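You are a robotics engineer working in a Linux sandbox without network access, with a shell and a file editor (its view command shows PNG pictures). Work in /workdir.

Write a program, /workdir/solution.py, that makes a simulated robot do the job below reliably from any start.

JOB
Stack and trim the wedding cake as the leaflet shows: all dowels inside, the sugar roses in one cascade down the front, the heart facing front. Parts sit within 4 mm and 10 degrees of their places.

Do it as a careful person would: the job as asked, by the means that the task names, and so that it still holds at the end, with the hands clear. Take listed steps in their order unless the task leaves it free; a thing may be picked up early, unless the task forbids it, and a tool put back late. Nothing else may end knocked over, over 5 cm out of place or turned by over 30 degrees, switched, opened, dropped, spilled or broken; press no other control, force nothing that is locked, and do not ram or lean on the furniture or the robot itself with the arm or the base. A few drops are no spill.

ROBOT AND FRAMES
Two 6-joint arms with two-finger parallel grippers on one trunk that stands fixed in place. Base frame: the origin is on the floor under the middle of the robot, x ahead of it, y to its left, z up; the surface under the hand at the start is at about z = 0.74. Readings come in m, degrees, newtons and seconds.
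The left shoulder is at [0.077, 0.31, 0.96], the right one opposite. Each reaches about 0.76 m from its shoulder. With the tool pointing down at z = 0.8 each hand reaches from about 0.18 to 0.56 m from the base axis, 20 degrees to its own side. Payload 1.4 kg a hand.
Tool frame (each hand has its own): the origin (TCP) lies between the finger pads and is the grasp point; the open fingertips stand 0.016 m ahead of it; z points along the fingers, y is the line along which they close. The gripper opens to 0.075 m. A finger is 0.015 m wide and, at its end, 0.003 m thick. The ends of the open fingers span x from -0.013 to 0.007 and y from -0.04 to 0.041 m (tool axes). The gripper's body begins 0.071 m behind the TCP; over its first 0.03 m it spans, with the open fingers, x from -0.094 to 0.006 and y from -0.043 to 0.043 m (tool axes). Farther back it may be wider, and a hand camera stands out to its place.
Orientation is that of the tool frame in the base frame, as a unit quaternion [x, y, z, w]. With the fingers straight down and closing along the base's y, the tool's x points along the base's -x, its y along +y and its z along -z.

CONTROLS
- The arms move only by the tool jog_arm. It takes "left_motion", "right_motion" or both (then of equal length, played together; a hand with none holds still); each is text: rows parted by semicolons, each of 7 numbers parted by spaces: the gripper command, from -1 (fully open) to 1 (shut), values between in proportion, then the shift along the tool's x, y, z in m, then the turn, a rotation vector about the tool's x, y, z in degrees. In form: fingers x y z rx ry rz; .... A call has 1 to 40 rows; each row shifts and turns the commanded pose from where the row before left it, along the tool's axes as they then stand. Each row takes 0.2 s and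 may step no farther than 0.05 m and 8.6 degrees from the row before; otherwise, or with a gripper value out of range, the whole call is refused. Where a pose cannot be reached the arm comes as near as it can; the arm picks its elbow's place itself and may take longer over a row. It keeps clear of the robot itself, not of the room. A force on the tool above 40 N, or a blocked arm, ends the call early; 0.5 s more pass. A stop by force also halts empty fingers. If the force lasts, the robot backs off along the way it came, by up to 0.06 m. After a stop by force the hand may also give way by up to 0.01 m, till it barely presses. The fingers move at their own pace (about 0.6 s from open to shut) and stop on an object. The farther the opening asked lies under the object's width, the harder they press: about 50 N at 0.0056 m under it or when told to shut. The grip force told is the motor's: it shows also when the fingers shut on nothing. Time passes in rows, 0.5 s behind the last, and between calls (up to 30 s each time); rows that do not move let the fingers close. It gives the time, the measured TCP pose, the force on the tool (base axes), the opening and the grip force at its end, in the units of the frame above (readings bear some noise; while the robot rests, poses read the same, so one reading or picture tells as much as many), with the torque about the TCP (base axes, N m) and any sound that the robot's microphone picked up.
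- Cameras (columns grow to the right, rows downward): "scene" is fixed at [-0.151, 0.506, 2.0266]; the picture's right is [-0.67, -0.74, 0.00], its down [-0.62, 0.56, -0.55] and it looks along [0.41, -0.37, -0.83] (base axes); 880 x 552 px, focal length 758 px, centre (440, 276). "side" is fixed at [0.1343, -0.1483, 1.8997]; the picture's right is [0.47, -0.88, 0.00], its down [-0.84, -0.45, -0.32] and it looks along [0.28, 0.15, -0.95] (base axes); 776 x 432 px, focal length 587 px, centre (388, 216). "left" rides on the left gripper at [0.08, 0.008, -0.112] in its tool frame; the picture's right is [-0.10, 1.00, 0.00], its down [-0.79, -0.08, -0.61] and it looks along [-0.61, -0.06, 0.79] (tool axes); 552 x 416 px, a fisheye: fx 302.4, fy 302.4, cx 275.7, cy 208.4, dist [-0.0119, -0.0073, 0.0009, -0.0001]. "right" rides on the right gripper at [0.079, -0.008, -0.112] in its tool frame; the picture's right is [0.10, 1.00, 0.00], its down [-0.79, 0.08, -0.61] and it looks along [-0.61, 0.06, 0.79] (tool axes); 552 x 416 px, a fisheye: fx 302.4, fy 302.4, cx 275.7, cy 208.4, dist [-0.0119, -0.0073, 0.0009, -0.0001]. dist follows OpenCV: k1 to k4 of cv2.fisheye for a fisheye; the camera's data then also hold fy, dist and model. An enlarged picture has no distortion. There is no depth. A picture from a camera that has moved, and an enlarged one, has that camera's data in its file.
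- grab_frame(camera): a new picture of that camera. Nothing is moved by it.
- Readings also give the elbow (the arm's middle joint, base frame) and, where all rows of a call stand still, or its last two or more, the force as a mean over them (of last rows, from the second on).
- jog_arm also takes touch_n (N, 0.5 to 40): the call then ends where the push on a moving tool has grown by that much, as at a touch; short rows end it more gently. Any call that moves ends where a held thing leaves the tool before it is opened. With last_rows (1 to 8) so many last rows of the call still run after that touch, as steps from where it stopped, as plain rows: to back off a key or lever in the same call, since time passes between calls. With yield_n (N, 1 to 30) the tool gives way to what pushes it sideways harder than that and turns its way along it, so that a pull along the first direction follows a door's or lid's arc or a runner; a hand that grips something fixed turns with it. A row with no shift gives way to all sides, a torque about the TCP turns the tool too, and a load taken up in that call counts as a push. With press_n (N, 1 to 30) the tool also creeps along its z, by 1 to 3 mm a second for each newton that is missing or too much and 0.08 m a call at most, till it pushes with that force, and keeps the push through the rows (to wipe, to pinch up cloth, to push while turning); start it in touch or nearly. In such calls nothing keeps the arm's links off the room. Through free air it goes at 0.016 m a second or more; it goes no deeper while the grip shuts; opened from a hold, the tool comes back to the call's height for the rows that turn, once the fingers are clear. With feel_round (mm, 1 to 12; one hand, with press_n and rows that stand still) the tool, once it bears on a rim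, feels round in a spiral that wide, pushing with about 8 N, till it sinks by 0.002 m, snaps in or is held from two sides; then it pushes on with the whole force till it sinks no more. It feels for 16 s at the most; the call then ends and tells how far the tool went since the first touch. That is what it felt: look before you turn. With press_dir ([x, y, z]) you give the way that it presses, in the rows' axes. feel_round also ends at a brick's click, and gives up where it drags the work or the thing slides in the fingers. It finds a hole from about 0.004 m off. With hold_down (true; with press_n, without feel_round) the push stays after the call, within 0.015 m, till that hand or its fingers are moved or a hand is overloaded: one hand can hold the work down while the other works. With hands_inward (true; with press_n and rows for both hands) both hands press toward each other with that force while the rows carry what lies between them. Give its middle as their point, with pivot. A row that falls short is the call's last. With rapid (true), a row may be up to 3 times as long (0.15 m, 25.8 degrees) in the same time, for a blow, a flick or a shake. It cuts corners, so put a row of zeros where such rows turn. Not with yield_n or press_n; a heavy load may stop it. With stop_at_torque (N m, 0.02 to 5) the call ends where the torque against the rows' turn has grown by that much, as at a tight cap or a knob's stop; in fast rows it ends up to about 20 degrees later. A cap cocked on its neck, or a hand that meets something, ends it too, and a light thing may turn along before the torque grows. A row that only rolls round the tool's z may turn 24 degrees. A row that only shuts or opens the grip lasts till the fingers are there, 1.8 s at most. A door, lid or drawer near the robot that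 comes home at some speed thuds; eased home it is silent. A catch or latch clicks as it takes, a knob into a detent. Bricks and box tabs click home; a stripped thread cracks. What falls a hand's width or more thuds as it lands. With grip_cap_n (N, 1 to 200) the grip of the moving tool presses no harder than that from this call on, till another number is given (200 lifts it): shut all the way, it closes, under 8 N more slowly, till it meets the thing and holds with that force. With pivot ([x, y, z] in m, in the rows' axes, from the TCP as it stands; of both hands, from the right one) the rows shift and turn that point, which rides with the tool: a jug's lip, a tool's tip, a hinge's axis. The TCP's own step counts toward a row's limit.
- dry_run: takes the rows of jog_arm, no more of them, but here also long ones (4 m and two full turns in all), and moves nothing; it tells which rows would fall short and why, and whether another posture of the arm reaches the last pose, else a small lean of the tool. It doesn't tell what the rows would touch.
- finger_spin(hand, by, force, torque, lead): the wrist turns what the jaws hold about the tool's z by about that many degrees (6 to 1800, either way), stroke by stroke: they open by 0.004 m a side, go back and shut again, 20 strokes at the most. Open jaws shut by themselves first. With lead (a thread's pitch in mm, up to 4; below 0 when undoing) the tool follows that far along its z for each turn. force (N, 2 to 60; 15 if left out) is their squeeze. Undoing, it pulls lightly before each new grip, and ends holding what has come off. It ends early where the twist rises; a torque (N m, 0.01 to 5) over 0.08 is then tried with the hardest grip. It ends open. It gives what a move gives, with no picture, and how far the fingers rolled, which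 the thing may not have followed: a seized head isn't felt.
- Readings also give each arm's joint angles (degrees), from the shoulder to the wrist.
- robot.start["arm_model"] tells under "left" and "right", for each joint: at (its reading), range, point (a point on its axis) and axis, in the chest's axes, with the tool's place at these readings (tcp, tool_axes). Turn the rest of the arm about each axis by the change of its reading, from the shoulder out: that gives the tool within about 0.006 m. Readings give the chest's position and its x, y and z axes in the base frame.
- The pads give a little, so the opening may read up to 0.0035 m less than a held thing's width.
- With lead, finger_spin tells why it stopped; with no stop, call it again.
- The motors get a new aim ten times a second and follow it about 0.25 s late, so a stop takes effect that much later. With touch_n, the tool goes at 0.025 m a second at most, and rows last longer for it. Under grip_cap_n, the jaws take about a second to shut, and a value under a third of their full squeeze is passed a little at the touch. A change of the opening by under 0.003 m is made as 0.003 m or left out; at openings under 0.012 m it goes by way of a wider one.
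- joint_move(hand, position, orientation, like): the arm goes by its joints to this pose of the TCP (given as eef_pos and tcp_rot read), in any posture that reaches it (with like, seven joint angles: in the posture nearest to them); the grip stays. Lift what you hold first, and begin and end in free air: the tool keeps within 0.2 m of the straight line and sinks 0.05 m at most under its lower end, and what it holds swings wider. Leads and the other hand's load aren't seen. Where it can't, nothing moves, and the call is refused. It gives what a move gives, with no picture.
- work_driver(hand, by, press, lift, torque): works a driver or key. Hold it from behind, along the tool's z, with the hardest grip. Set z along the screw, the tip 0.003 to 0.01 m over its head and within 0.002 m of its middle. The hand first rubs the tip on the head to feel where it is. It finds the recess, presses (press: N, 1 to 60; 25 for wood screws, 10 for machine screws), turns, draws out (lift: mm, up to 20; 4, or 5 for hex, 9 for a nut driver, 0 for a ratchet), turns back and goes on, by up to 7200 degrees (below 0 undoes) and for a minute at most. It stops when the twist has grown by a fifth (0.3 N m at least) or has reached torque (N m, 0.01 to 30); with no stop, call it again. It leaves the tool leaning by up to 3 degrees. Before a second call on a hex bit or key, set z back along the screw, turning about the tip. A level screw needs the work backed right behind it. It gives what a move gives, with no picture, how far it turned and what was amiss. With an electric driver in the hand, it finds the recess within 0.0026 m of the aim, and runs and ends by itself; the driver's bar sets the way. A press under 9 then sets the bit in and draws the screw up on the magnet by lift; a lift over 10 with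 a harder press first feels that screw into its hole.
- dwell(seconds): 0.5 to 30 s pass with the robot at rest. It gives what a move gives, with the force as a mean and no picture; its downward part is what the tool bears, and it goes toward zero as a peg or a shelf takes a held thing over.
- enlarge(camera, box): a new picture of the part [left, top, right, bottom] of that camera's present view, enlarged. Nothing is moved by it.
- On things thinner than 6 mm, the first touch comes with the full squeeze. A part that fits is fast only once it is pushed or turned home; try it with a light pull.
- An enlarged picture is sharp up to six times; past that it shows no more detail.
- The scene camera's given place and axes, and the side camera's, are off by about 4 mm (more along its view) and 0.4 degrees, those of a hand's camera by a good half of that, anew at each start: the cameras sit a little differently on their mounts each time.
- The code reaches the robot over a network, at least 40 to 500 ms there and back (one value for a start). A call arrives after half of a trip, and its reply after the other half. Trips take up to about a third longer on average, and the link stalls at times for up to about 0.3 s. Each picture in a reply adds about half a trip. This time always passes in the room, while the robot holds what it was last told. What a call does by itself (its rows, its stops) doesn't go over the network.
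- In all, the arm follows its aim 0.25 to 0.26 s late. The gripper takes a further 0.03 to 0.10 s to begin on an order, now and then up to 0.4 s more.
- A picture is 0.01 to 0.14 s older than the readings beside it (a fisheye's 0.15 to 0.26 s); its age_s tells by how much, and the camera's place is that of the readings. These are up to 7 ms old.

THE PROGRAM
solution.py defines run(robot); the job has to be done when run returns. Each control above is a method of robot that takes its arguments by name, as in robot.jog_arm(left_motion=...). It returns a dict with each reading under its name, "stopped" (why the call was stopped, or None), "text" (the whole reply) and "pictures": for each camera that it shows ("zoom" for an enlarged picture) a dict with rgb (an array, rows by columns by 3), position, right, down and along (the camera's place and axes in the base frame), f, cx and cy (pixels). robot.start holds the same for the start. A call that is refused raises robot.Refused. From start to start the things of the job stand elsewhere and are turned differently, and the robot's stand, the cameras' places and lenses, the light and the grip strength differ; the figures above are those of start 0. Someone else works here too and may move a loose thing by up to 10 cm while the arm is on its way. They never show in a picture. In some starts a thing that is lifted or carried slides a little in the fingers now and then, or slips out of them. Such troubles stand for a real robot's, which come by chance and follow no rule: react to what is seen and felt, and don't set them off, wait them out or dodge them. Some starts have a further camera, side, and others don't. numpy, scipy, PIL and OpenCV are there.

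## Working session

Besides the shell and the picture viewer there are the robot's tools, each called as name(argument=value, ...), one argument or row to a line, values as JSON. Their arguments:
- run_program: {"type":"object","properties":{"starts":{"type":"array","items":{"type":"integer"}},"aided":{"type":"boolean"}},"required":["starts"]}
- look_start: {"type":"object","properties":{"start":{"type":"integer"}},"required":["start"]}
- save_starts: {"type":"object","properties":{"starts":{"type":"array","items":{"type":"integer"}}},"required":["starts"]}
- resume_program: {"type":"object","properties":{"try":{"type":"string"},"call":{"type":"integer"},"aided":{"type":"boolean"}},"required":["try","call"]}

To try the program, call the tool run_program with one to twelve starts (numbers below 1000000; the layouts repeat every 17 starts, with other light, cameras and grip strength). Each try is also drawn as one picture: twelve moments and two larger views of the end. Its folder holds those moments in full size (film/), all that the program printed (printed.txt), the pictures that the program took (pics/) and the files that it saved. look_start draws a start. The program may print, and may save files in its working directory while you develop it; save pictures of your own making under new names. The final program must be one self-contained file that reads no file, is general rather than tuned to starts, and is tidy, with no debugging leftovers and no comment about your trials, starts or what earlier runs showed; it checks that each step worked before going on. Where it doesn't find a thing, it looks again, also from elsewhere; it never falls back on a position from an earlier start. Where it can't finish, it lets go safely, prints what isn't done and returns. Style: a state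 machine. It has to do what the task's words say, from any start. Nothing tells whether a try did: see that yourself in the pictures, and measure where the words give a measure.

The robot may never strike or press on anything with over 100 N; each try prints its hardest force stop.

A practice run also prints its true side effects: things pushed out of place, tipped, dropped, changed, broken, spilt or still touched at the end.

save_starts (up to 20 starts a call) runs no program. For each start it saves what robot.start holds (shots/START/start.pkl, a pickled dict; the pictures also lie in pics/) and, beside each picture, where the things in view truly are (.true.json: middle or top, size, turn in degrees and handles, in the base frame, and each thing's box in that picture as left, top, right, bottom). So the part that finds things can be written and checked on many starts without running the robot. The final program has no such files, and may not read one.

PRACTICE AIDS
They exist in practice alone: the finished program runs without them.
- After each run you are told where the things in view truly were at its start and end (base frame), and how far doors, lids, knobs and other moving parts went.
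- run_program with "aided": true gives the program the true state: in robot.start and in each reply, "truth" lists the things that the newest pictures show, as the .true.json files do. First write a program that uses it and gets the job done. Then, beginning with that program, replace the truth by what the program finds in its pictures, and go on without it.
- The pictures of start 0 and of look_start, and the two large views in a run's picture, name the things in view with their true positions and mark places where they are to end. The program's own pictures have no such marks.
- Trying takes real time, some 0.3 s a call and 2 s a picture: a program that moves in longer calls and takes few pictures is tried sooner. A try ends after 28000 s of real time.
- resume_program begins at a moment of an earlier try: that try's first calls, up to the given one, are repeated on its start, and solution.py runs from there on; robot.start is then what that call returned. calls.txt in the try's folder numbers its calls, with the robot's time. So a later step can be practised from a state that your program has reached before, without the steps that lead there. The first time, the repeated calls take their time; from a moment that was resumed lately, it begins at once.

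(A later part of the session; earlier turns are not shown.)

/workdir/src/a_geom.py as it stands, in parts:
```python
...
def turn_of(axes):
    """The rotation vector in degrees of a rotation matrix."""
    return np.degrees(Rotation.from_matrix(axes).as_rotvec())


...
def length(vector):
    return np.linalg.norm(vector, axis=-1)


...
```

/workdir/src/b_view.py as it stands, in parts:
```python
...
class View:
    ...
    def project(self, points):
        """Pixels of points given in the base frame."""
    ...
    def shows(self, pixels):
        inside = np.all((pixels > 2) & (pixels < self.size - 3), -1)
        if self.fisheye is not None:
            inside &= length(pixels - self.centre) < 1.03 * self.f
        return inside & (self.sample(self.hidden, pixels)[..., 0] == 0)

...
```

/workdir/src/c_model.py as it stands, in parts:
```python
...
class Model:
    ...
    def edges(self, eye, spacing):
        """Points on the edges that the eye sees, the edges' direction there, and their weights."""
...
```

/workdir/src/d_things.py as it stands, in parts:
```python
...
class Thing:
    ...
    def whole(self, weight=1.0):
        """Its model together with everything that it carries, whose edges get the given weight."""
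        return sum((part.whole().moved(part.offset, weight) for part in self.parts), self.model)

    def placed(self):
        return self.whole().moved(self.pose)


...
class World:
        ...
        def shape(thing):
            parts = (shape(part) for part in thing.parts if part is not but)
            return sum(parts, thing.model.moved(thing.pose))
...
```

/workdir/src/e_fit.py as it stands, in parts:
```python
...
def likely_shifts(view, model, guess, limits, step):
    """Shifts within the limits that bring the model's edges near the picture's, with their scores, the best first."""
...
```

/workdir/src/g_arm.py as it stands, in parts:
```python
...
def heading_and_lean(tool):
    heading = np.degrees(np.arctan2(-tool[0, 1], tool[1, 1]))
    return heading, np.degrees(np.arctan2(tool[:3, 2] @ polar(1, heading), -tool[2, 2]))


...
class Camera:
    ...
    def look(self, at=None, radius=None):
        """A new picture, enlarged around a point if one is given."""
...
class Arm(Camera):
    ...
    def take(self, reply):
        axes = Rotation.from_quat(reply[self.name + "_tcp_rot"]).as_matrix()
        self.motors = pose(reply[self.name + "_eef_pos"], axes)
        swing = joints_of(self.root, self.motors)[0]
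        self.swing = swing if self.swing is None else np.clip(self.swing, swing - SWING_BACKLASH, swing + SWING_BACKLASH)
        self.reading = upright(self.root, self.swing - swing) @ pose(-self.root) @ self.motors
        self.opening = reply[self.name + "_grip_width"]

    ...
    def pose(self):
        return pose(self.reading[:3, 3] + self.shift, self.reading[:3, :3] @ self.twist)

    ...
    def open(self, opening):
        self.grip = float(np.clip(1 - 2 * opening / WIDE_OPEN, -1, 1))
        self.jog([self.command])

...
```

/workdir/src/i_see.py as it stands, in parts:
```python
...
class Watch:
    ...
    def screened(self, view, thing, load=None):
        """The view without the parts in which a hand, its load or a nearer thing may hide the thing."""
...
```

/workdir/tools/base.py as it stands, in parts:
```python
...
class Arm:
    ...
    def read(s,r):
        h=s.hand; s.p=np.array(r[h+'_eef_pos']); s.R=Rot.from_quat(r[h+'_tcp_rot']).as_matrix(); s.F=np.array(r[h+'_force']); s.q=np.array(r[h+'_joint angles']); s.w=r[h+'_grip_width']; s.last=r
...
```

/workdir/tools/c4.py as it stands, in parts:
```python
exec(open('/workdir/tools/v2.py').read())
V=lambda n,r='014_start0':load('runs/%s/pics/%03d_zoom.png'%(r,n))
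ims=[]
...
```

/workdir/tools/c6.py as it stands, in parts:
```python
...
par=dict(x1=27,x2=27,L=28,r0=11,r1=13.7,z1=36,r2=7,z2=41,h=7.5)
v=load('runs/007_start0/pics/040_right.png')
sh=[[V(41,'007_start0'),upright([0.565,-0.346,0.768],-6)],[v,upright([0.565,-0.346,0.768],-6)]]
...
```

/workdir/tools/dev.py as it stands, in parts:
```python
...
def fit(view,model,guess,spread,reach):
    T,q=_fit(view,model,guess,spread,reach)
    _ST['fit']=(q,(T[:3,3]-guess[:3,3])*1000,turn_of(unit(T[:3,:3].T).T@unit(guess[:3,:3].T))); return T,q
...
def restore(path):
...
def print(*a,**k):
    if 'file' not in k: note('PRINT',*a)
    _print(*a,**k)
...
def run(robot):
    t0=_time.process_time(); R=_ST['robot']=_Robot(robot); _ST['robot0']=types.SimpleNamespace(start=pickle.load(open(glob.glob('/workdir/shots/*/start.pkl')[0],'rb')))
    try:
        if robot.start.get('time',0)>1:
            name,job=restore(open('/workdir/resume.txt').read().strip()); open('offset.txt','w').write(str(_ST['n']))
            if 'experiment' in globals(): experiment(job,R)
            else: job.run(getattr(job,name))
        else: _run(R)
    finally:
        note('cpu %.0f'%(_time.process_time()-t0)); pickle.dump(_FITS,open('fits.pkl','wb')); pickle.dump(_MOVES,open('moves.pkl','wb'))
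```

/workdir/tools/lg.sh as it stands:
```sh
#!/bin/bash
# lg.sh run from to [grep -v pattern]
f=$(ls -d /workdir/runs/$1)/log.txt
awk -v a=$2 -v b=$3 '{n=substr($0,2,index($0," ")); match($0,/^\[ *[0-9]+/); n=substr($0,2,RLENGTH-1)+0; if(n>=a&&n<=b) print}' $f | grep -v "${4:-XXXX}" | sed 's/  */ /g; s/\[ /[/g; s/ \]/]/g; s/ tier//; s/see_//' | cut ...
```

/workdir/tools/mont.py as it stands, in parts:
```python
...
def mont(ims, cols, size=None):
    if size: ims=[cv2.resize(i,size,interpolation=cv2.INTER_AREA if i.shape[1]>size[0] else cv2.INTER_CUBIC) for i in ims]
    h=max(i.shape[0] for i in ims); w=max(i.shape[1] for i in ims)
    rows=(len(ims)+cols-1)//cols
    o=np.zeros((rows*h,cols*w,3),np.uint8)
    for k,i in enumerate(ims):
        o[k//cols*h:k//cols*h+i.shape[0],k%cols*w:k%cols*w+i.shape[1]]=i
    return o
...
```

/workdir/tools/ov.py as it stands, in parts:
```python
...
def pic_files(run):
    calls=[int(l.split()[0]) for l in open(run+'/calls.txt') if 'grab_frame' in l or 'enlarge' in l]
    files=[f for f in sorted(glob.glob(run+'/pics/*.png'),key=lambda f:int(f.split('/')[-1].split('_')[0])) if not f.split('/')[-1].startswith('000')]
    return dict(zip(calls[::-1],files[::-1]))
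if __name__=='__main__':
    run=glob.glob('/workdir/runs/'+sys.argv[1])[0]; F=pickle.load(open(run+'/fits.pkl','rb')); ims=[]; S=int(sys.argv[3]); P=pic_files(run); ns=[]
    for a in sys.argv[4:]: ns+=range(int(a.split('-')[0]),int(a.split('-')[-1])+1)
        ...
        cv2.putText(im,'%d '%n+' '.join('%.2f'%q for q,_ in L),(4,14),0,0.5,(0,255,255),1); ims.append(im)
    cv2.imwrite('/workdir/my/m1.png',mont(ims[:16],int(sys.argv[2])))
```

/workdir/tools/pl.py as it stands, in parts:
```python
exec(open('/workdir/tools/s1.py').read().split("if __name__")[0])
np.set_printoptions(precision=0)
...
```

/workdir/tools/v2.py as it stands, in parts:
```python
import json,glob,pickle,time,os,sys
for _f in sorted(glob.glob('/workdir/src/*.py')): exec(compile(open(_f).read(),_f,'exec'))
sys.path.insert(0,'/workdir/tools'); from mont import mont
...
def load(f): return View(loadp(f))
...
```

run_program(
  starts=[102,103,104,105,106,107],
)

```text
start 102: the program ran to its end; ended at 911 s after 692 calls; force stops 0; side effects: none; picture: runs/034_start102/film.png
truly, at the start (base frame, m): long dowel middle [0.578, 0.251, 0.786], turned -82.0 degrees; long dowel middle [0.585, 0.202, 0.786], turned -82.0 degrees; long dowel middle [0.592, 0.152, 0.786], turned -82.0 degrees; long dowel middle [0.599, 0.103, 0.786], turned -82.0 degrees; medium cake tier middle [0.388, 0.21, 0.786], turned 90.0 degrees; short dowel middle [0.532, 0.219, 0.777], turned -82.0 degrees; short dowel middle [0.539, 0.17, 0.777], turned -82.0 degrees; short dowel middle [0.546, 0.12, 0.777], turned -82.0 degrees; small cake tier middle [0.375, -0.352, 0.78], turned -147.0 degrees; blue sugar rose middle [0.599, -0.29, 0.775], turned -96.0 degrees; pink sugar rose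 middle [0.592, -0.349, 0.775], turned -96.0 degrees; blue sugar rose middle [0.586, -0.409, 0.775], turned -96.0 degrees; pink sugar rose middle [0.542, -0.314, 0.775], turned -96.0 degrees; blue sugar rose middle [0.535, -0.373, 0.775], turned -96.0 degrees; heart topper middle [0.457, -0.537, 0.78], turned 138.0 degrees; sugar flower block middle [0.565, -0.346, 0.754], turned -96.0 degrees
truly, at the end (base frame, m): long dowel middle [0.482, -0.133, 0.812], turned -134.0 degrees; long dowel middle [0.483, -0.067, 0.812], turned -108.0 degrees; long dowel middle [0.418, -0.132, 0.812], turned -125.0 degrees; long dowel middle [0.418, -0.068, 0.812], turned -108.0 degrees; medium cake tier middle [0.45, -0.1, 0.896], turned -90.0 degrees; short dowel middle [0.478, -0.099, 0.883], turned -104.0 degrees; short dowel middle [0.436, -0.075, 0.883], turned -137.0 degrees; short dowel middle [0.435, -0.126, 0.883], turned -41.0 degrees; small cake tier middle [0.451, -0.1, 0.952], turned -91.0 degrees; blue sugar rose middle [0.362, -0.106, 0.847], turned -102.0 degrees; pink sugar rose middle [0.372, -0.061, 0.847], turned -110.0 degrees; blue sugar rose middle [0.414, -0.145, 0.909], turned -30.0 degrees; pink sugar rose middle [0.393, -0.106, 0.909], turned -81.0 degrees; blue sugar rose middle [0.401, -0.027, 0.847], turned -130.0 degrees; heart topper middle [0.451, -0.1, 1.008], turned -91.0 degrees; sugar flower block middle [0.564, -0.346, 0.754], turned -96.0 degrees
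In step 'carry': the pink rose is not seen over the cake.
In step 'carry': the pink rose is not seen over the cake.
In step 'carry': the pink rose is not seen over the cake.
In step 'carry': the pink rose is not seen over the cake.
The cake is finished.

start 103: the program ran to its end; ended at 291 s after 236 calls; force stops 0; side effects: none; picture: runs/034_start103/film.png
truly, at the start (base frame, m): long dowel middle [0.52, 0.478, 0.786], turned -85.0 degrees; long dowel middle [0.524, 0.428, 0.786], turned -85.0 degrees; long dowel middle [0.528, 0.378, 0.786], turned -85.0 degrees; long dowel middle [0.532, 0.328, 0.786], turned -85.0 degrees; medium cake tier middle [0.319, 0.457, 0.786], turned -129.0 degrees; short dowel middle [0.472, 0.449, 0.777], turned -85.0 degrees; short dowel middle [0.476, 0.399, 0.777], turned -85.0 degrees; short dowel middle [0.481, 0.349, 0.777], turned -85.0 degrees; small cake tier middle [0.381, -0.116, 0.78], turned -17.0 degrees; blue sugar rose middle [0.54, -0.088, 0.775], turned -92.0 degrees; pink sugar rose middle [0.538, -0.148, 0.775], turned -92.0 degrees; blue sugar rose middle [0.535, -0.208, 0.775], turned -92.0 degrees; pink sugar rose middle [0.485, -0.116, 0.775], turned -92.0 degrees; blue sugar rose middle [0.482, -0.176, 0.775], turned -92.0 degrees; heart topper middle [0.539, -0.322, 0.78], turned 102.0 degrees; sugar flower block middle [0.511, -0.147, 0.754], turned -92.0 degrees
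truly, at the end (base frame, m): long dowel middle [0.367, 0.132, 0.812], turned -139.0 degrees; long dowel middle [0.433, 0.068, 0.812], turned -135.0 degrees; long dowel middle [0.432, 0.133, 0.812], turned -110.0 degrees; long dowel middle [0.367, 0.068, 0.812], turned -131.0 degrees; medium cake tier middle [0.327, 0.467, 0.786], turned -117.0 degrees; short dowel middle [0.472, 0.449, 0.777], turned -85.0 degrees; short dowel middle [0.476, 0.399, 0.777], turned -85.0 degrees; short dowel middle [0.48, 0.349, 0.777], turned -85.0 degrees; small cake tier middle [0.381, -0.116, 0.78], turned -17.0 degrees; blue sugar rose middle [0.54, -0.088, 0.775], turned -92.0 degrees; pink sugar rose middle [0.538, -0.148, 0.775], turned -92.0 degrees; blue sugar rose middle [0.535, -0.208, 0.775], turned -92.0 degrees; pink sugar rose middle [0.485, -0.116, 0.775], turned -92.0 degrees; blue sugar rose middle [0.482, -0.176, 0.775], turned -92.0 degrees; heart topper middle [0.539, -0.322, 0.78], turned 102.0 degrees; dowel block middle [0.501, 0.401, 0.754], turned -85.0 degrees
In step 'carry': the large tier is not where it was.
In step 'carry': the large tier is not where it was.
In step 'carry': the large tier is not where it was.
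In step 'carry': the large tier is not where it was.
In step 'carry': the large tier is not where it was.
In step 'carry': the large tier is not where it was.
In step 'carry': the large tier is not where it was.
Not done: medium tier on the large tier, short dowel on the medium tier, short dowel on the medium tier, short dowel on the medium tier, small tier on the medium tier, blue rose on the large tier, pink rose on the large tier, blue rose on the large tier, pink rose on the medium tier, blue rose on the medium tier, heart on the small tier.

start 104: the program ran to its end; ended at 672 s after 566 calls; force stops 0; side effects: none; picture: runs/034_start104/film.png
truly, at the start (base frame, m): long dowel middle [0.616, 0.224, 0.786], turned -100.0 degrees; long dowel middle [0.607, 0.175, 0.786], turned -100.0 degrees; long dowel middle [0.598, 0.126, 0.786], turned -100.0 degrees; long dowel middle [0.589, 0.077, 0.786], turned -100.0 degrees; medium cake tier middle [0.36, 0.12, 0.786], turned -84.0 degrees; short dowel middle [0.562, 0.208, 0.777], turned -100.0 degrees; short dowel middle [0.554, 0.159, 0.777], turned -100.0 degrees; short dowel middle [0.545, 0.11, 0.777], turned -100.0 degrees; small cake tier middle [0.315, -0.431, 0.78], turned -31.0 degrees; blue sugar rose middle [0.529, -0.319, 0.775], turned -115.0 degrees; pink sugar rose middle [0.504, -0.373, 0.775], turned -115.0 degrees; blue sugar rose middle [0.478, -0.427, 0.775], turned -115.0 degrees; pink sugar rose middle [0.468, -0.323, 0.775], turned -115.0 degrees; blue sugar rose middle [0.442, -0.377, 0.775], turned -115.0 degrees; heart topper middle [0.588, -0.499, 0.78], turned 169.0 degrees; large cake tier middle [0.45, -0.1, 0.81], turned -90.0 degrees
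truly, at the end (base frame, m): long dowel middle [0.417, -0.132, 0.812], turned -139.0 degrees; long dowel middle [0.418, -0.068, 0.812], turned -127.0 degrees; long dowel middle [0.483, -0.133, 0.812], turned -136.0 degrees; long dowel middle [0.483, -0.068, 0.812], turned -120.0 degrees; medium cake tier middle [0.45, -0.1, 0.896], turned -89.0 degrees; short dowel middle [0.479, -0.099, 0.883], turned -119.0 degrees; short dowel middle [0.435, -0.076, 0.883], turned -135.0 degrees; short dowel middle [0.436, -0.125, 0.883], turned -60.0 degrees; small cake tier middle [0.451, -0.1, 0.952], turned 0.0 degrees; blue sugar rose middle [0.361, -0.106, 0.847], turned -110.0 degrees; pink sugar rose middle [0.394, -0.108, 0.909], turned -98.0 degrees; blue sugar rose middle [0.401, -0.028, 0.847], turned -140.0 degrees; pink sugar rose middle [0.372, -0.062, 0.847], turned -130.0 degrees; blue sugar rose middle [0.569, -0.415, 0.763], turned -109.0 degrees; heart topper middle [0.588, -0.499, 0.78], turned 169.0 degrees; sugar flower block middle [0.478, -0.361, 0.754], turned -115.0 degrees
In step 'carry': the large tier is not where it was.
In step 'carry': the blue rose is not seen over the cake.
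In step 'carry': the large tier is not where it was.
In step 'carry': the large tier is not where it was.
In step 'carry': the large tier is not where it was.
In step 'carry': the large tier is not where it was.
In step 'carry': the large tier is not where it was.
In step 'carry': the large tier is not where it was.
In step 'carry': the large tier is not where it was.
Not done: blue rose on the medium tier, heart on the small tier.

start 105: the program ran to its end; ended at 262 s after 164 calls; force stops 0; side effects: none; picture: runs/034_start105/film.png
truly, at the start (base frame, m): long dowel middle [0.512, 0.267, 0.786], turned -76.0 degrees; long dowel middle [0.524, 0.219, 0.786], turned -76.0 degrees; long dowel middle [0.535, 0.17, 0.786], turned -76.0 degrees; long dowel middle [0.547, 0.122, 0.786], turned -76.0 degrees; medium cake tier middle [0.3, 0.215, 0.786], turned 161.0 degrees; short dowel middle [0.469, 0.231, 0.777], turned -76.0 degrees; short dowel middle [0.481, 0.183, 0.777], turned -76.0 degrees; short dowel middle [0.493, 0.134, 0.777], turned -76.0 degrees; small cake tier middle [0.364, -0.358, 0.78], turned 102.0 degrees; blue sugar rose middle [0.545, -0.265, 0.775], turned -81.0 degrees; pink sugar rose middle [0.555, -0.324, 0.775], turned -81.0 degrees; blue sugar rose middle [0.565, -0.383, 0.775], turned -81.0 degrees; pink sugar rose middle [0.497, -0.303, 0.775], turned -81.0 degrees; blue sugar rose middle [0.507, -0.362, 0.775], turned -81.0 degrees; heart topper middle [0.504, -0.502, 0.78], turned -68.0 degrees; sugar flower block middle [0.528, -0.328, 0.754], turned -81.0 degrees
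truly, at the end (base frame, m): long dowel middle [0.432, -0.132, 0.812], turned -123.0 degrees; long dowel middle [0.432, -0.067, 0.812], turned -100.0 degrees; long dowel middle [0.535, 0.169, 0.786], turned -77.0 degrees; long dowel middle [0.547, 0.122, 0.786], turned -76.0 degrees; medium cake tier middle [0.3, 0.215, 0.786], turned 161.0 degrees; short dowel middle [0.469, 0.231, 0.777], turned -76.0 degrees; short dowel middle [0.481, 0.183, 0.777], turned -76.0 degrees; short dowel middle [0.493, 0.134, 0.777], turned -76.0 degrees; small cake tier middle [0.364, -0.358, 0.78], turned 102.0 degrees; blue sugar rose middle [0.545, -0.265, 0.775], turned -81.0 degrees; pink sugar rose middle [0.555, -0.324, 0.775], turned -81.0 degrees; blue sugar rose middle [0.565, -0.383, 0.775], turned -81.0 degrees; pink sugar rose middle [0.497, -0.303, 0.775], turned -81.0 degrees; blue sugar rose middle [0.507, -0.362, 0.775], turned -81.0 degrees; heart topper middle [0.504, -0.502, 0.78], turned -68.0 degrees; sugar flower block middle [0.528, -0.328, 0.754], turned -81.0 degrees
In step 'carry': the right arm does not get there.
In step 'carry': the right arm does not get there.
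In step 'carry': the right arm does not get there.
In step 'carry': the right arm does not get there.
In step 'carry': the right arm does not get there.
In step 'carry': the right arm does not get there.
In step 'carry': the right arm does not get there.
Not done: long dowel on the large tier, long dowel on the large tier, medium tier on the large tier, short dowel on the medium tier, short dowel on the medium tier, short dowel on the medium tier, small tier on the medium tier, blue rose on the large tier, pink rose on the large tier, blue rose on the large tier, pink rose on the medium tier, blue rose on the medium tier, heart on the small tier.

start 106: the program ran to its end; ended at 739 s after 593 calls; force stops 0; side effects: none; picture: runs/034_start106/film.png
truly, at the start (base frame, m): long dowel middle [0.618, 0.209, 0.786], turned -101.0 degrees; long dowel middle [0.609, 0.16, 0.786], turned -101.0 degrees; long dowel middle [0.6, 0.111, 0.786], turned -101.0 degrees; long dowel middle [0.591, 0.062, 0.786], turned -101.0 degrees; medium cake tier middle [0.323, 0.122, 0.786], turned -16.0 degrees; short dowel middle [0.565, 0.194, 0.777], turned -101.0 degrees; short dowel middle [0.555, 0.144, 0.777], turned -101.0 degrees; short dowel middle [0.546, 0.095, 0.777], turned -101.0 degrees; small cake tier middle [0.505, -0.52, 0.78], turned -160.0 degrees; blue sugar rose middle [0.447, -0.273, 0.775], turned -99.0 degrees; pink sugar rose middle [0.438, -0.332, 0.775], turned -99.0 degrees; blue sugar rose middle [0.429, -0.392, 0.775], turned -99.0 degrees; pink sugar rose middle [0.389, -0.295, 0.775], turned -99.0 degrees; blue sugar rose middle [0.38, -0.354, 0.775], turned -99.0 degrees; heart topper middle [0.602, -0.362, 0.78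], turned -16.0 degrees; sugar flower block middle [0.412, -0.328, 0.754], turned -99.0 degrees
truly, at the end (base frame, m): long dowel middle [0.418, -0.133, 0.812], turned -140.0 degrees; long dowel middle [0.482, -0.067, 0.812], turned -119.0 degrees; long dowel middle [0.483, -0.133, 0.812], turned -135.0 degrees; long dowel middle [0.417, -0.067, 0.812], turned -130.0 degrees; medium cake tier middle [0.45, -0.1, 0.896], turned -90.0 degrees; short dowel middle [0.435, -0.075, 0.883], turned -149.0 degrees; short dowel middle [0.435, -0.125, 0.883], turned -77.0 degrees; short dowel middle [0.479, -0.1, 0.883], turned -89.0 degrees; small cake tier middle [0.45, -0.1, 0.952], turned -89.0 degrees; blue sugar rose middle [0.401, -0.027, 0.847], turned -140.0 degrees; pink sugar rose middle [0.371, -0.062, 0.847], turned -110.0 degrees; blue sugar rose middle [0.363, -0.106, 0.847], turned -76.0 degrees; pink sugar rose middle [0.393, -0.107, 0.909], turned -110.0 degrees; blue sugar rose middle [0.413, -0.144, 0.909], turned -11.0 degrees; heart topper middle [0.451, -0.1, 1.008], turned 91.0 degrees; sugar flower block middle [0.411, -0.328, 0.754], turned -99.0 degrees
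In step 'carry': the left arm does not get there.
In step 'carry': the left arm does not get there.
The cake is finished.

start 107: the program ran to its end; ended at 830 s after 947 calls; force stops 0; side effects: none; picture: runs/034_start107/film.png
truly, at the start (base frame, m): long dowel middle [0.589, 0.253, 0.786], turned -88.0 degrees; long dowel middle [0.59, 0.203, 0.786], turned -88.0 degrees; long dowel middle [0.592, 0.153, 0.786], turned -88.0 degrees; long dowel middle [0.593, 0.103, 0.786], turned -88.0 degrees; medium cake tier middle [0.38, 0.254, 0.786], turned -130.0 degrees; short dowel middle [0.54, 0.227, 0.777], turned -88.0 degrees; short dowel middle [0.541, 0.177, 0.777], turned -88.0 degrees; short dowel middle [0.542, 0.127, 0.777], turned -88.0 degrees; small cake tier middle [0.309, -0.436, 0.78], turned -84.0 degrees; blue sugar rose middle [0.591, -0.295, 0.775], turned -104.0 degrees; pink sugar rose middle [0.576, -0.353, 0.775], turned -104.0 degrees; blue sugar rose middle [0.561, -0.411, 0.775], turned -104.0 degrees; pink sugar rose middle [0.531, -0.31, 0.775], turned -104.0 degrees; blue sugar rose middle [0.516, -0.368, 0.775], turned -104.0 degrees; heart topper middle [0.384, -0.337, 0.78], turned -122.0 degrees; sugar flower block middle [0.55, -0.346, 0.754], turned -104.0 degrees
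truly, at the end (base frame, m): long dowel middle [0.416, -0.066, 0.812], turned -137.0 degrees; long dowel middle [0.417, -0.131, 0.812], turned -131.0 degrees; long dowel middle [0.482, -0.13, 0.812], turned -138.0 degrees; long dowel middle [0.481, -0.066, 0.812], turned -109.0 degrees; medium cake tier middle [0.45, -0.099, 0.896], turned -89.0 degrees; short dowel middle [0.479, -0.1, 0.883], turned -105.0 degrees; short dowel middle [0.436, -0.075, 0.883], turned -134.0 degrees; short dowel middle [0.436, -0.124, 0.883], turned -61.0 degrees; small cake tier middle [0.45, -0.099, 0.952], turned 5.0 degrees; blue sugar rose middle [0.591, -0.295, 0.775], turned -105.0 degrees; pink sugar rose middle [0.576, -0.353, 0.775], turned -105.0 degrees; blue sugar rose middle [0.545, -0.419, 0.782], turned -112.0 degrees; pink sugar rose middle [0.531, -0.31, 0.775], turned -105.0 degrees; blue sugar rose middle [0.514, -0.368, 0.775], turned -105.0 degrees; heart topper middle [0.384, -0.337, 0.78], turned -122.0 degrees; sugar flower block middle [0.55, -0.346, 0.754], turned -105.0 degrees
In step 'align': the long dowel is not seen over the cake.
In step 'enter': the blue rose does not go in.
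In step 'enter': the blue rose does not go in.
In step 'enter': the blue rose does not go in.
In step 'enter': the blue rose does not go in.
In step 'align': the blue rose does not come to rest over its place.
In step 'align': the blue rose does not come to rest over its place.
In step 'align': the blue rose does not come to rest over its place.
Not done: blue rose on the large tier, pink rose on the large tier, blue rose on the large tier, pink rose on the medium tier, blue rose on the medium tier, heart on the small tier.
```

```bash
cd /workdir && for s in 102 103 104 105 106 107; do grep -o "^[0-9]* \|hand out of reach[^/]*" runs/034_start$s/texts.txt | grep -B1 "out of" | tr '\n' ' ' | sed 's/hand out of reach, approached as far as the arm can://g; s/--/\n/g' | head -3 | cut -c1-300; done; W=140 tools/lg.sh 034_start105 120 140 "=====\|grasp miss\|register" | head -22; grep -h "TROUBLE" runs/034_start10[234]/log.txt | sed 's/  */ /g' | cut -c1-100 | awk 'NR%2==1'
```

```text
433   row 1 (row 1: the arm can't take that pose from this posture; short by 0.0 m and 3.0 degrees)  
 467   row 5 (row 5: the arm would meet the other arm; short by 0.008 m and 0.0 degrees)  
107   row 8 (row 8: the arm would meet the robot's body; short by 0.006 m and 1.0 degrees)  108   row 2 (row 2: the arm would meet the robot's body; short by 0.019 m and 2.0 degrees)  109   row 1 (row 1: the arm would meet the robot's body; short by 0.003 m and 1.0 degrees)  
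 115   row 7 (row 7: the arm would meet the robot's body; short by 0.005 m and 1.0 degrees)  116   row 2 (row 2: the arm would meet the robot's body; short by 0.02 m and 2.0 degrees)  117   row 2 (row 2: the arm would meet the robot's body; short by 0.017 m and 2.0 degrees)  
 123   row 8 (row 8: the arm would meet the robot's body; short by 0.006 m and 1.0 degrees)  124   row 2 (row 2: the arm would meet the robot's body; short by 0.02 m and 2.0 degrees)  125   row 2 (row 2: the arm would meet the robot's body; short by 0.02 m and 2.0 degrees)  
392   row 2 (row 2: the arm would meet the other arm; short by 0.012 m and 0.0 degrees)  
 552   row 17 (row 17: the arm would meet the other arm; short by 0.014 m and 1.0 degrees)  553   row 1 (row 1: the arm would meet the other arm; short by 0.003 m and 0.0 degrees)  554   row 1 (row 1: the arm would meet the other arm; short by 0.003 m and 0.0 degrees)  
 560   row 17 (row 17: the arm would meet the other arm; short by 0.01 m and 1.0 degrees)  561   row 1 (row 1: the arm would meet the other arm; short by 0.008 m and 1.0 degrees)  562   row 1 (row 1: the arm would meet the other arm; short by 0.006 m and 1.0 degrees)  563   row 1 (row 1: the arm wou
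[120 180] go left 1 [363.7 -137.9 941.6] [-50.1 36.] err [0. 0.2 2.2] 0.3 w 10.9
[121 180] locate left large q 0.95 [-0.3 -0.3 0.1] [-0. -0. -0.] at [396.4 -105.5 850.] -0.3 corr [-1.7 5.1 -9.6] [0.6 3.1 3.7]
[123 185] go right 1 [213.5 -216.5 955.4] [30. 45.] err [10.6 -33.7 19.2] 3.4 w 75.0
[124 187] go right 1 [213.5 -216.5 955.4] [30. 45.] err [10.2 -33.9 20.2] 3.3 w 75.0
[125 188] go right 1 [213.5 -216.5 955.4] [30. 45.] err [10. -34.1 22.5] 3.0 w 75.0
[125 188] PRINT In step 'carry': the right arm does not get there.
[126 190] go left 1 [364.1 -137.5 948.7] [-50. 36.3] err [-0.3 0.1 -0.9] 0.3 w 10.9 F [-1.9 2.9 -2.1]
[127 192] go right 1 [270. -440. 1040.] [25. 15.] err [-3.8 1.6 2.8] 0.5 w 75.0
[128 194] go left 1 [363.7 -137.9 941.6] [-50.1 36.] err [-0.8 -0.9 2.] 0.4 w 10.9
[129 194] locate left large q 0.95 [-0.4 -0.1 -1.] [0.1 0.1 -0.1] at [396.4 -105.5 850.] -0.3 corr [-1.3 5.3 -8.6] [0.6 3. 3.6]
[131 199] go right 1 [213.5 -216.5 955.4] [30. 45.] err [9.6 -34. 19.7] 4.0 w 75.0
[132 200] go right 1 [213.5 -216.5 955.4] [30. 45.] err [9.9 -33.5 20.8] 3.5 w 75.0
[133 202] go right 1 [213.5 -216.5 955.4] [30. 45.] err [9.7 -32.6 23.3] 2.7 w 75.0
[133 202] PRINT In step 'carry': the right arm does not get there.
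[134 203] go left 1 [363.2 -138.6 949.6] [-50.3 36.4] err [-0.2 -0.2 -1.4] 0.3 w 10.9 F [-3.4 4.7 -2.4]
[135 206] go right 1 [270. -440. 1040.] [25. 15.] err [2.2 -0.3 -2.5] 0.2 w 75.0
[136 207] go left 1 [363.7 -137.9 941.6] [-50.1 36.] err [-1. 1.2 -1.4] 0.4 w 10.9
[137 207] locate left large q 0.96 [0.6 0.7 0.1] [0. 0. 0.2] at [396.4 -105.5 850.] -0.3 corr [-2.1 4.7 -8.7] [0.7 3. 3.8]
[139 212] go right 1 [213.5 -216.5 955.4] [30. 45.] err [11.2 -34.5 18.8] 4.0 w 75.0
[140 213] go right 1 [213.5 -216.5 955.4] [30. 45.] err [10.9 -33.2 20.] 3.8 w 75.0
[489 624] see_together TROUBLE the pink rose is not seen over the cake [7.8 7.5 2.9 7.8]
[507 651] see_together TROUBLE the pink rose is not seen over the cake [8.2 7.6 1.9 7.7]
[187 209] locate TROUBLE the large tier is not where it was q 0.36 [ 3.8 -7.5 2.8] [-3.2 1.2 -0.4]
[201 230] locate TROUBLE the large tier is not where it was q 0.36 [-1.6 -0.6 0.8] [ 0.2 -0.7 -3.7]
[215 252] locate TROUBLE the large tier is not where it was q 0.28 [ 2.8 -2.6 -1.3] [-1.2 1.8 -0.2]
[229 274] locate TROUBLE the large tier is not where it was q 0.33 [ 1.8 -1.6 0.6] [ 0.3 -0.5 0.5]
[462 542] see_together TROUBLE the blue rose is not seen over the cake [7.4 6.6 3.6 8.4]
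[545 642] locate TROUBLE the large tier is not where it was q 0.35 [ 0.7 0.1 -0.7] [-0.3 0.9 0.6]
[551 649] locate TROUBLE the large tier is not where it was q 0.34 [-0.8 -0.6 0.7] [ 0. 0.1 -1.2]
[557 655] locate TROUBLE the large tier is not where it was q 0.33 [-0.9 -1. 1.3] [ 0.2 -0.3 1.2]
```

```bash
cd /workdir && cat > tools/ovm.py <<'E'
"""ovm.py cols size run:n run:n ... : pictures from several runs with fitted edges"""
import sys,pickle,glob,cv2,numpy as np
sys.path.insert(0,'/workdir/tools'); from mont import mont; from ov import pic_files
ims=[]; S=int(sys.argv[2])
for a in sys.argv[3:]:
    r,ns=a.split(':'); run=glob.glob('/workdir/runs/'+r)[0]; F=pickle.load(open(run+'/fits.pkl','rb')); P=pic_files(run)
    for n in map(int,ns.split(',')):
        if n not in P: print('no picture',a,n); continue
        im=cv2.imread(P[n]); k=S/max(im.shape[1],im.shape[0]*4/3); im=cv2.resize(im,None,fx=k,fy=k,interpolation=cv2.INTER_AREA if k<1 else cv2.INTER_CUBIC); L=F.get(n,[])
        if any(l[2]>1 for l in L): L=[l for l in L if l[2]>1][:2]
        elif L: L=[max(L,key=lambda x:x[0])]
        for (q,u,_),c in zip(L,[(0,0,255),(0,200,0)]):
            for p in u.astype(float): cv2.circle(im,tuple(np.round(((p+.5)*k-.5)*16).astype(int)),9,c,-1,cv2.LINE_AA,4)
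        if P[n].endswith(('left.png','right.png','zoom.png')) and '-' not in sys.argv[1]: im=im[::-1,::-1].copy()
        cv2.putText(im,'%s:%d '%(r[-3:],n)+' '.join('%.2f'%l[0] for l in L),(4,14),0,0.5,(0,255,255),1); ims.append(im)
cv2.imwrite('/workdir/my/m1.png',mont(ims[:16],abs(int(sys.argv[1]))))
E
grep -h "locate .*large\|locate TROUBLE" runs/034_start103/log.txt | tail -8 | sed 's/  */ /g' | cut -c1-110; W=130 tools/lg.sh 034_start104 0 600 | grep -A2 -B3 "locate TROUBLE" | head -24; W=150 tools/lg.sh 034_start107 0 900 | grep "plan\|PRINT" | tail -9
```

```text
[205 237] locate left large tier q 0.95 [ 0.5 0.4 -0. ] [-0.2 0.1 0.2] at [401. 99.7 850. ] 0.1 corr [-5.5 -4.
[208 241] locate TROUBLE the large tier is not where it was q 0.27 [-0.4 1.3 -3.4] [ 0. 2.1 -1.5]
[212 248] locate left large tier q 0.95 [ 0.1 0.1 -0.1] [-0.2 0.1 0.2] at [401. 99.7 850. ] 0.1 corr [-6. -5. 
[215 252] locate TROUBLE the large tier is not where it was q 0.28 [ 2.8 -2.6 -1.3] [-1.2 1.8 -0.2]
[219 258] locate left large tier q 0.95 [-0.2 -0.1 -0. ] [0.1 0.1 0.2] at [401. 99.7 850. ] 0.1 corr [-6.1 -4.
[222 263] locate TROUBLE the large tier is not where it was q 0.36 [ 3.1 -12.8 3.6] [ 1. -1.6 1.8]
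[226 269] locate left large tier q 0.93 [ 0.1 0.4 -0.4] [-0.2 0.1 0.1] at [401. 99.7 850. ] 0.1 corr [-6.3 -5.
[229 274] locate TROUBLE the large tier is not where it was q 0.33 [ 1.8 -1.6 0.6] [ 0.3 -0.5 0.5]
[342 398] ===== carry
[343 403] go right 6 [445.5 -102.4 1042.4] [45.3 32.1] err [-1.5 -0.6 -2.5] 0.8 w 14.2
[344 403] search right large None q 0.65
[344 403] locate TROUBLE the large is not where it was q 0.65 [4.3 6.7 -9.4] [1. 1.1 -0.1]
[344 403] PRINT In step 'carry': the large is not where it was.
[344 403] ===== recover
--
[540 633] ===== carry
[541 638] go right 6 [390.1 -165.9 1001.8] [50.1 43.9] err [-0.9 -0.6 0.6] 0.3 w 28.8
[542 638] search right large None q 0.28
[542 638] locate TROUBLE the large is not where it was q 0.28 [-0.2 -0.8 -0.5] [0.3 -0.4 0.5]
[542 638] PRINT In step 'carry': the large is not where it was.
[542 638] ===== recover
--
[543 640] ===== carry
[544 642] go right 1 [390.1 -165.9 1001.8] [50.1 43.9] err [1.5 1.4 0.7] 0.2 w 28.8
[545 642] search right large None q 0.35
[545 642] locate TROUBLE the large is not where it was q 0.35 [0.7 0.1 -0.7] [-0.3 0.9 0.6]
[545 642] PRINT In step 'carry': the large is not where it was.
[545 642] ===== recover
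--
[546 644] ===== carry
[547 645] go right 1 [390.1 -165.9 1001.8] [50.1 43.9] err [0.1 1. -1.5] 0.2 w 28.8
[548 645] search right large None q 0.31
[330 319] plan short dowel True left 1.2 [-18.4 40.] -40
[362 355] plan small True right 0.2 [-38.2 28.] 90
[408 407] plan blue rose True right 3.2 [-14.3 40.] -40
[487 473] PRINT In step 'enter': the blue rose does not go in.
[562 523] PRINT In step 'enter': the blue rose does not go in.
[652 582] PRINT In step 'enter': the blue rose does not go in.
[781 672] PRINT In step 'enter': the blue rose does not go in.
[829 714] PRINT In step 'align': the blue rose does not come to rest over its place.
[877 756] PRINT In step 'align': the blue rose does not come to rest over its place.
```

```bash
cd /workdir && python tools/ovm.py 4 380 034_start103:187,208 034_start104:344,542,461,462 034_start102:488,489 034_start107:450,451,465,466 && W=130 tools/lg.sh 034_start107 440 470 "=====" | sed 's/together //; s/sq 1.000 //' | cut -d' ' -f1,3-
```

```text
[440 go right 1 [398.8 -24.9 896.4] [-39.8 42.6] err [-0.8 1.7 -0.4] 0.8 w 29.5
[442 q [74 72 66 89] off [-2.4 0.3 41.8] lean 42.9 H [-0.1 -0.2 0.4]
[442 miss [0.2 0.9 4.8] tilt 0.7 yaw 0.4
[443 go right 1 [399.2 -25.2 895.8] [-39.4 42.1] err [1.1 -0. 0.3] 0.2 w 29.5
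[445 q [74 71 64 87] off [-2.5 0.3 41.8] lean 43.0 H [0. 0. 0.1]
[445 miss [0.2 0.7 3.3] tilt 0.7 yaw 0.5
[446 go right 1 [399.1 -25.1 883.8] [-39.3 42.2] err [1.3 0.6 3.2] 0.6 w 29.6 F [0.2 2.2 6.3]
[448 q [65 52 82 87] off [-2.7 0.2 41.4] lean 44.5 H [-0. -0. 0.]
[448 miss [0.7 1.5 -1.8] tilt 1.9 yaw 0.7
[449 go right 1 [399.4 -25.7 899.5] [-39.2 42.6] err [1.1 1.3 -1.1] 0.2 w 29.5 F [-1.2 -0.2 -3.5]
[451 q [71 70 79 84] off [-2.7 0.2 41.2] lean 45.6 H [0. -0. 0.1]
[451 miss [0.6 1.6 3.3] tilt 2.8 yaw 0.9
[452 go right 1 [398.5 -24.7 895.2] [-40. 45.6] err [1.4 2.3 2.5] 0.6 w 29.5
[454 q [71 65 77 91] off [-2.7 0.3 41.2] lean 45.7 H [0.1 -0.2 0.1]
[454 miss [3.1 1.7 8.] tilt 0.8 yaw 0.0
[455 go right 1 [398.1 -25.1 895.2] [-39.9 45.7] err [-0.7 -0.5 -2.5] 0.4 w 29.5
[457 q [70 66 78 85] off [-2.7 0.3 41.2] lean 45.8 H [-0.2 0.1 0.2]
[457 miss [-1.1 -1.2 0.8] tilt 0.2 yaw 0.3
[458 go right 1 [398.4 -24.8 895.2] [-39.7 45.8] err [-0.1 0.1 0.3] 0.1 w 29.5
[460 q [69 65 78 88] off [-2.7 0.3 41.2] lean 45.7 H [0.1 -0.2 -0.]
[460 miss [0.3 0.4 5.5] tilt 0.5 yaw 0.4
[461 go right 1 [398.2 -24.8 883.2] [-39.6 46.] err [1.7 -0.3 4.5] 1.0 w 29.5 F [-0.4 0.5 5.5]
[463 q [68 59 79 87] off [-3.3 0.2 41.1] lean 47.4 H [-0.1 0.3 -0.1]
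[463 miss [0.2 0.8 -1.2] tilt 0.9 yaw 0.5
[464 go right 1 [398.2 -25. 899.2] [-39.6 46.6] err [-0. -0.1 -0.9] 0.4 w 29.5 F [1.3 2.6 -2.3]
[466 q [77 71 76 87] off [-2.6 0.2 40.9] lean 48.9 H [0.1 -0.1 0.]
[466 miss [-0.6 1. 4.1] tilt 2.1 yaw 0.9
[467 go right 1 [398.6 -24.7 894.9] [-40.2 48.9] err [0.1 0.9 0.3] 0.5 w 29.5
[469 q [65 62 81 92] off [-3.3 0.2 40.9] lean 48.9 H [-0. -0.2 0.1]
[469 miss [1.1 0.7 5.3] tilt 0.3 yaw 0.4
[470 go right 1 [398.2 -24.4 895.] [-39.9 48.7] err [0.1 0.7 -0.5] 0.3 w 29.5
```

View /workdir/my/m1.png

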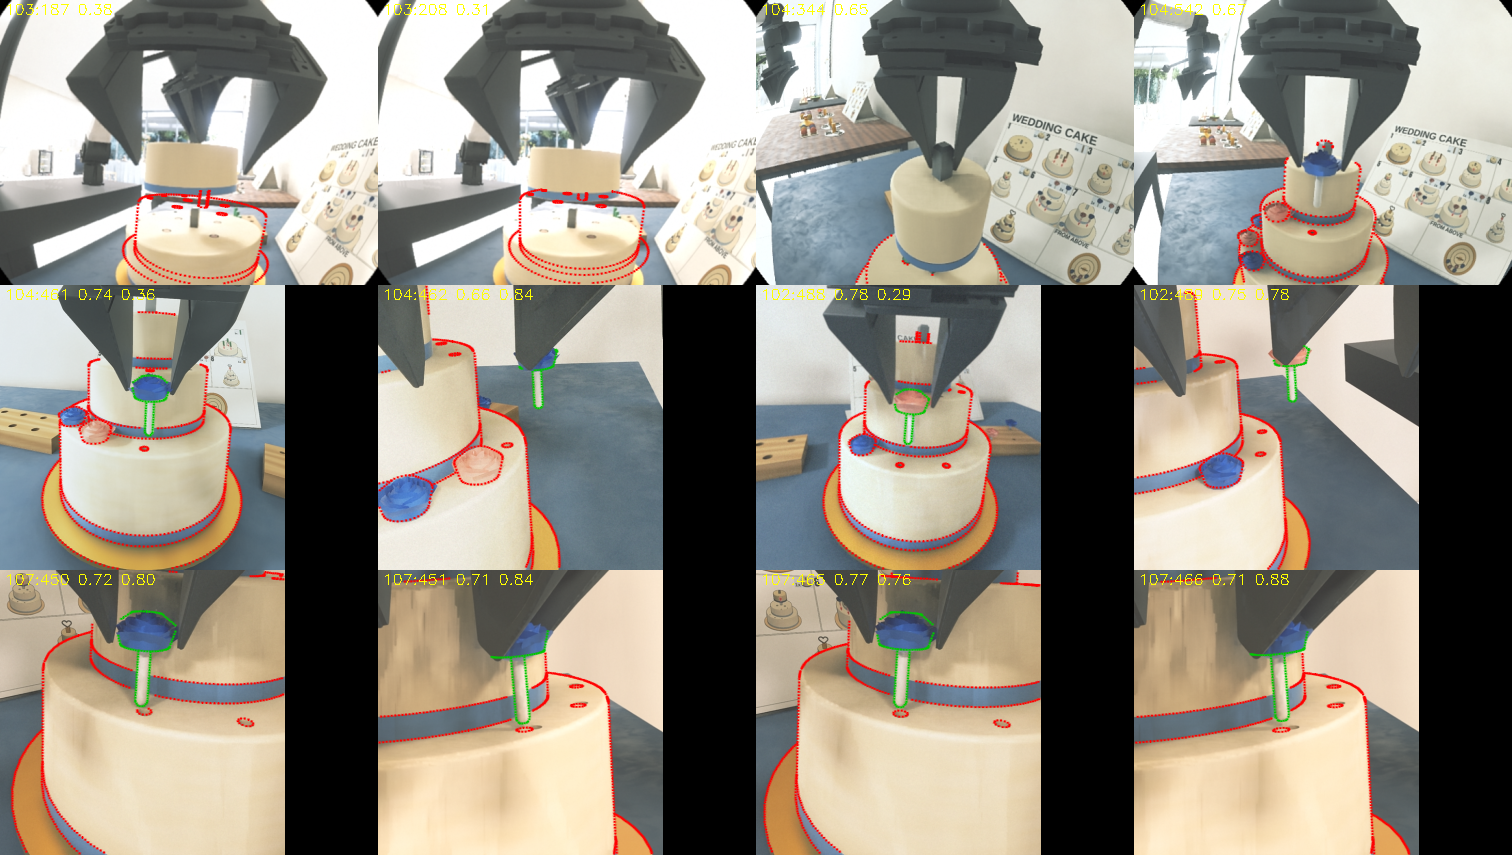

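```bash
cd /workdir && cat > tools/rp.py <<'E'
"""offline replay: job state at a checkpoint, arm readings and pictures of later calls"""
import os,sys,glob,json,re,pickle,types,cv2,numpy as np
os.makedirs('/tmp/rp',exist_ok=True); os.chdir('/tmp/rp'); sys.path.insert(0,'/workdir/tools')
exec(''.join(open(f).read() for f in sorted(glob.glob('/workdir/src/*.py')))+open('/workdir/tools/dev.py').read())
from ov import pic_files; from mont import mont
_LOG=sys.stdout if os.environ.get('V') else _LOG; print=_print
_ST['robot0']=types.SimpleNamespace(start=pickle.load(open(glob.glob('/workdir/shots/*/start.pkl')[0],'rb')))
def reply_of(run,n):
    last=None
    for l in open(run+'/texts.txt'):
        k=int(l.split()[0])
        if k>n: break
        if 'eef_pos' in l: last=l
    return {k:json.loads(v) for k,v in re.findall(r'(\w+_(?:eef_pos|tcp_rot|grip_width)): (\[[^\]]*\]|[\d.]+)',last)}
def picture(run,n):
    f=pic_files(run)[n]; d=json.load(open(f[:-4]+'.json')); d['rgb']=cv2.imread(f)[:,:,::-1]; return d
class Fake:
    def __init__(s,run,ns): s.run,s.ns=run,list(ns); s.Refused=KeyError
    def grab_frame(s,camera): n=s.ns.pop(0); _ST['n']=n; return {'pictures':{camera:picture(s.run,n)}}
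    def enlarge(s,camera,box): n=s.ns.pop(0); _ST['n']=n; return {'pictures':{'zoom':picture(s.run,n)}}
def at(run,n,pics=None):
    """the job as it was just before picture n (from the last snapshot or checkpoint before it)"""
    run=glob.glob('/workdir/runs/'+run)[0]; k=max(int(os.path.basename(f)[:-4]) for f in glob.glob(run+'/ck/*.pkl') if int(os.path.basename(f)[:-4])<n)
    _ST['robot']=Fake(run,pics or range(n,n+9)); name,job=restore(run+'/ck/%d.pkl'%k); r=reply_of(run,n)
    if k<n-1:
        for a in job.arms: a.take(r)
    return job
def draw(view,models,size=None):
    im=view.colours[:,:,::-1].clip(0,255).astype(np.uint8).copy(); k=(size or im.shape[1])/im.shape[1]; im=cv2.resize(im,None,fx=k,fy=k,interpolation=cv2.INTER_CUBIC)
    for m,c in zip(models,[(0,0,255),(0,200,0),(255,0,255)]):
        u=view.project(m.edges(view.eye,6*length(view.eye-m.solids[0].middle)/view.f/k)[0])
        for p in u[view.shows(u)]: cv2.circle(im,tuple(np.round(((p+.5)*k-.5)*16).astype(int)),9,c,-1,cv2.LINE_AA,4)
    return im[::-1,::-1].copy()
E
cat > /tmp/t1.py <<'E'
exec(open('/workdir/tools/rp.py').read())
ims=[]
job=at('034_start103',187); arm=job.arms[1]; W=job.world; v=arm.look(); print(arm.shift*1000,turn_of(arm.twist),heading_and_lean(arm.pose))
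s=job.watch.screened(v,W.large); ims.append(draw(s,[W.large.placed()],500))
for sc,sh in likely_shifts(s,W.large.whole(),W.large.pose,np.array([.03]*3),.006): print(sc,sh*1000,fit(s,W.large.whole(),pose(sh)@W.large.pose,(0.015,)*3+(3,)*3,.0096)[1])
for n in (451,466):
    p=picture(glob.glob('/workdir/runs/034_start107')[0],n); im=np.array(p['rgb'])[::-1,::-1,::-1]; h=im.shape[0]; print(im.shape,p['f']); ims.append(cv2.resize(im[int(.33*h):int(.7*h),int(.35*h):int(.85*h)],(500,377),interpolation=cv2.INTER_CUBIC))
cv2.imwrite('/workdir/my/m1.png',mont(ims,3))
E
python /tmp/t1.py
```

```text
[ 1.8 -7.2 -9.1] [-0.4  2.3  0.9] (np.float64(99.45781374093076), np.float64(55.09221112369564))
0.6714588113626577 [12. 12. 18.] 0.37646141855027276
0.670571765013466 [-30. -12.  30.] 0.2828913156526261
0.6615112576964794 [12. 24. 24.] 0.2845360824742268
(552, 552, 3) 1389.8
(552, 552, 3) 1389.8
```

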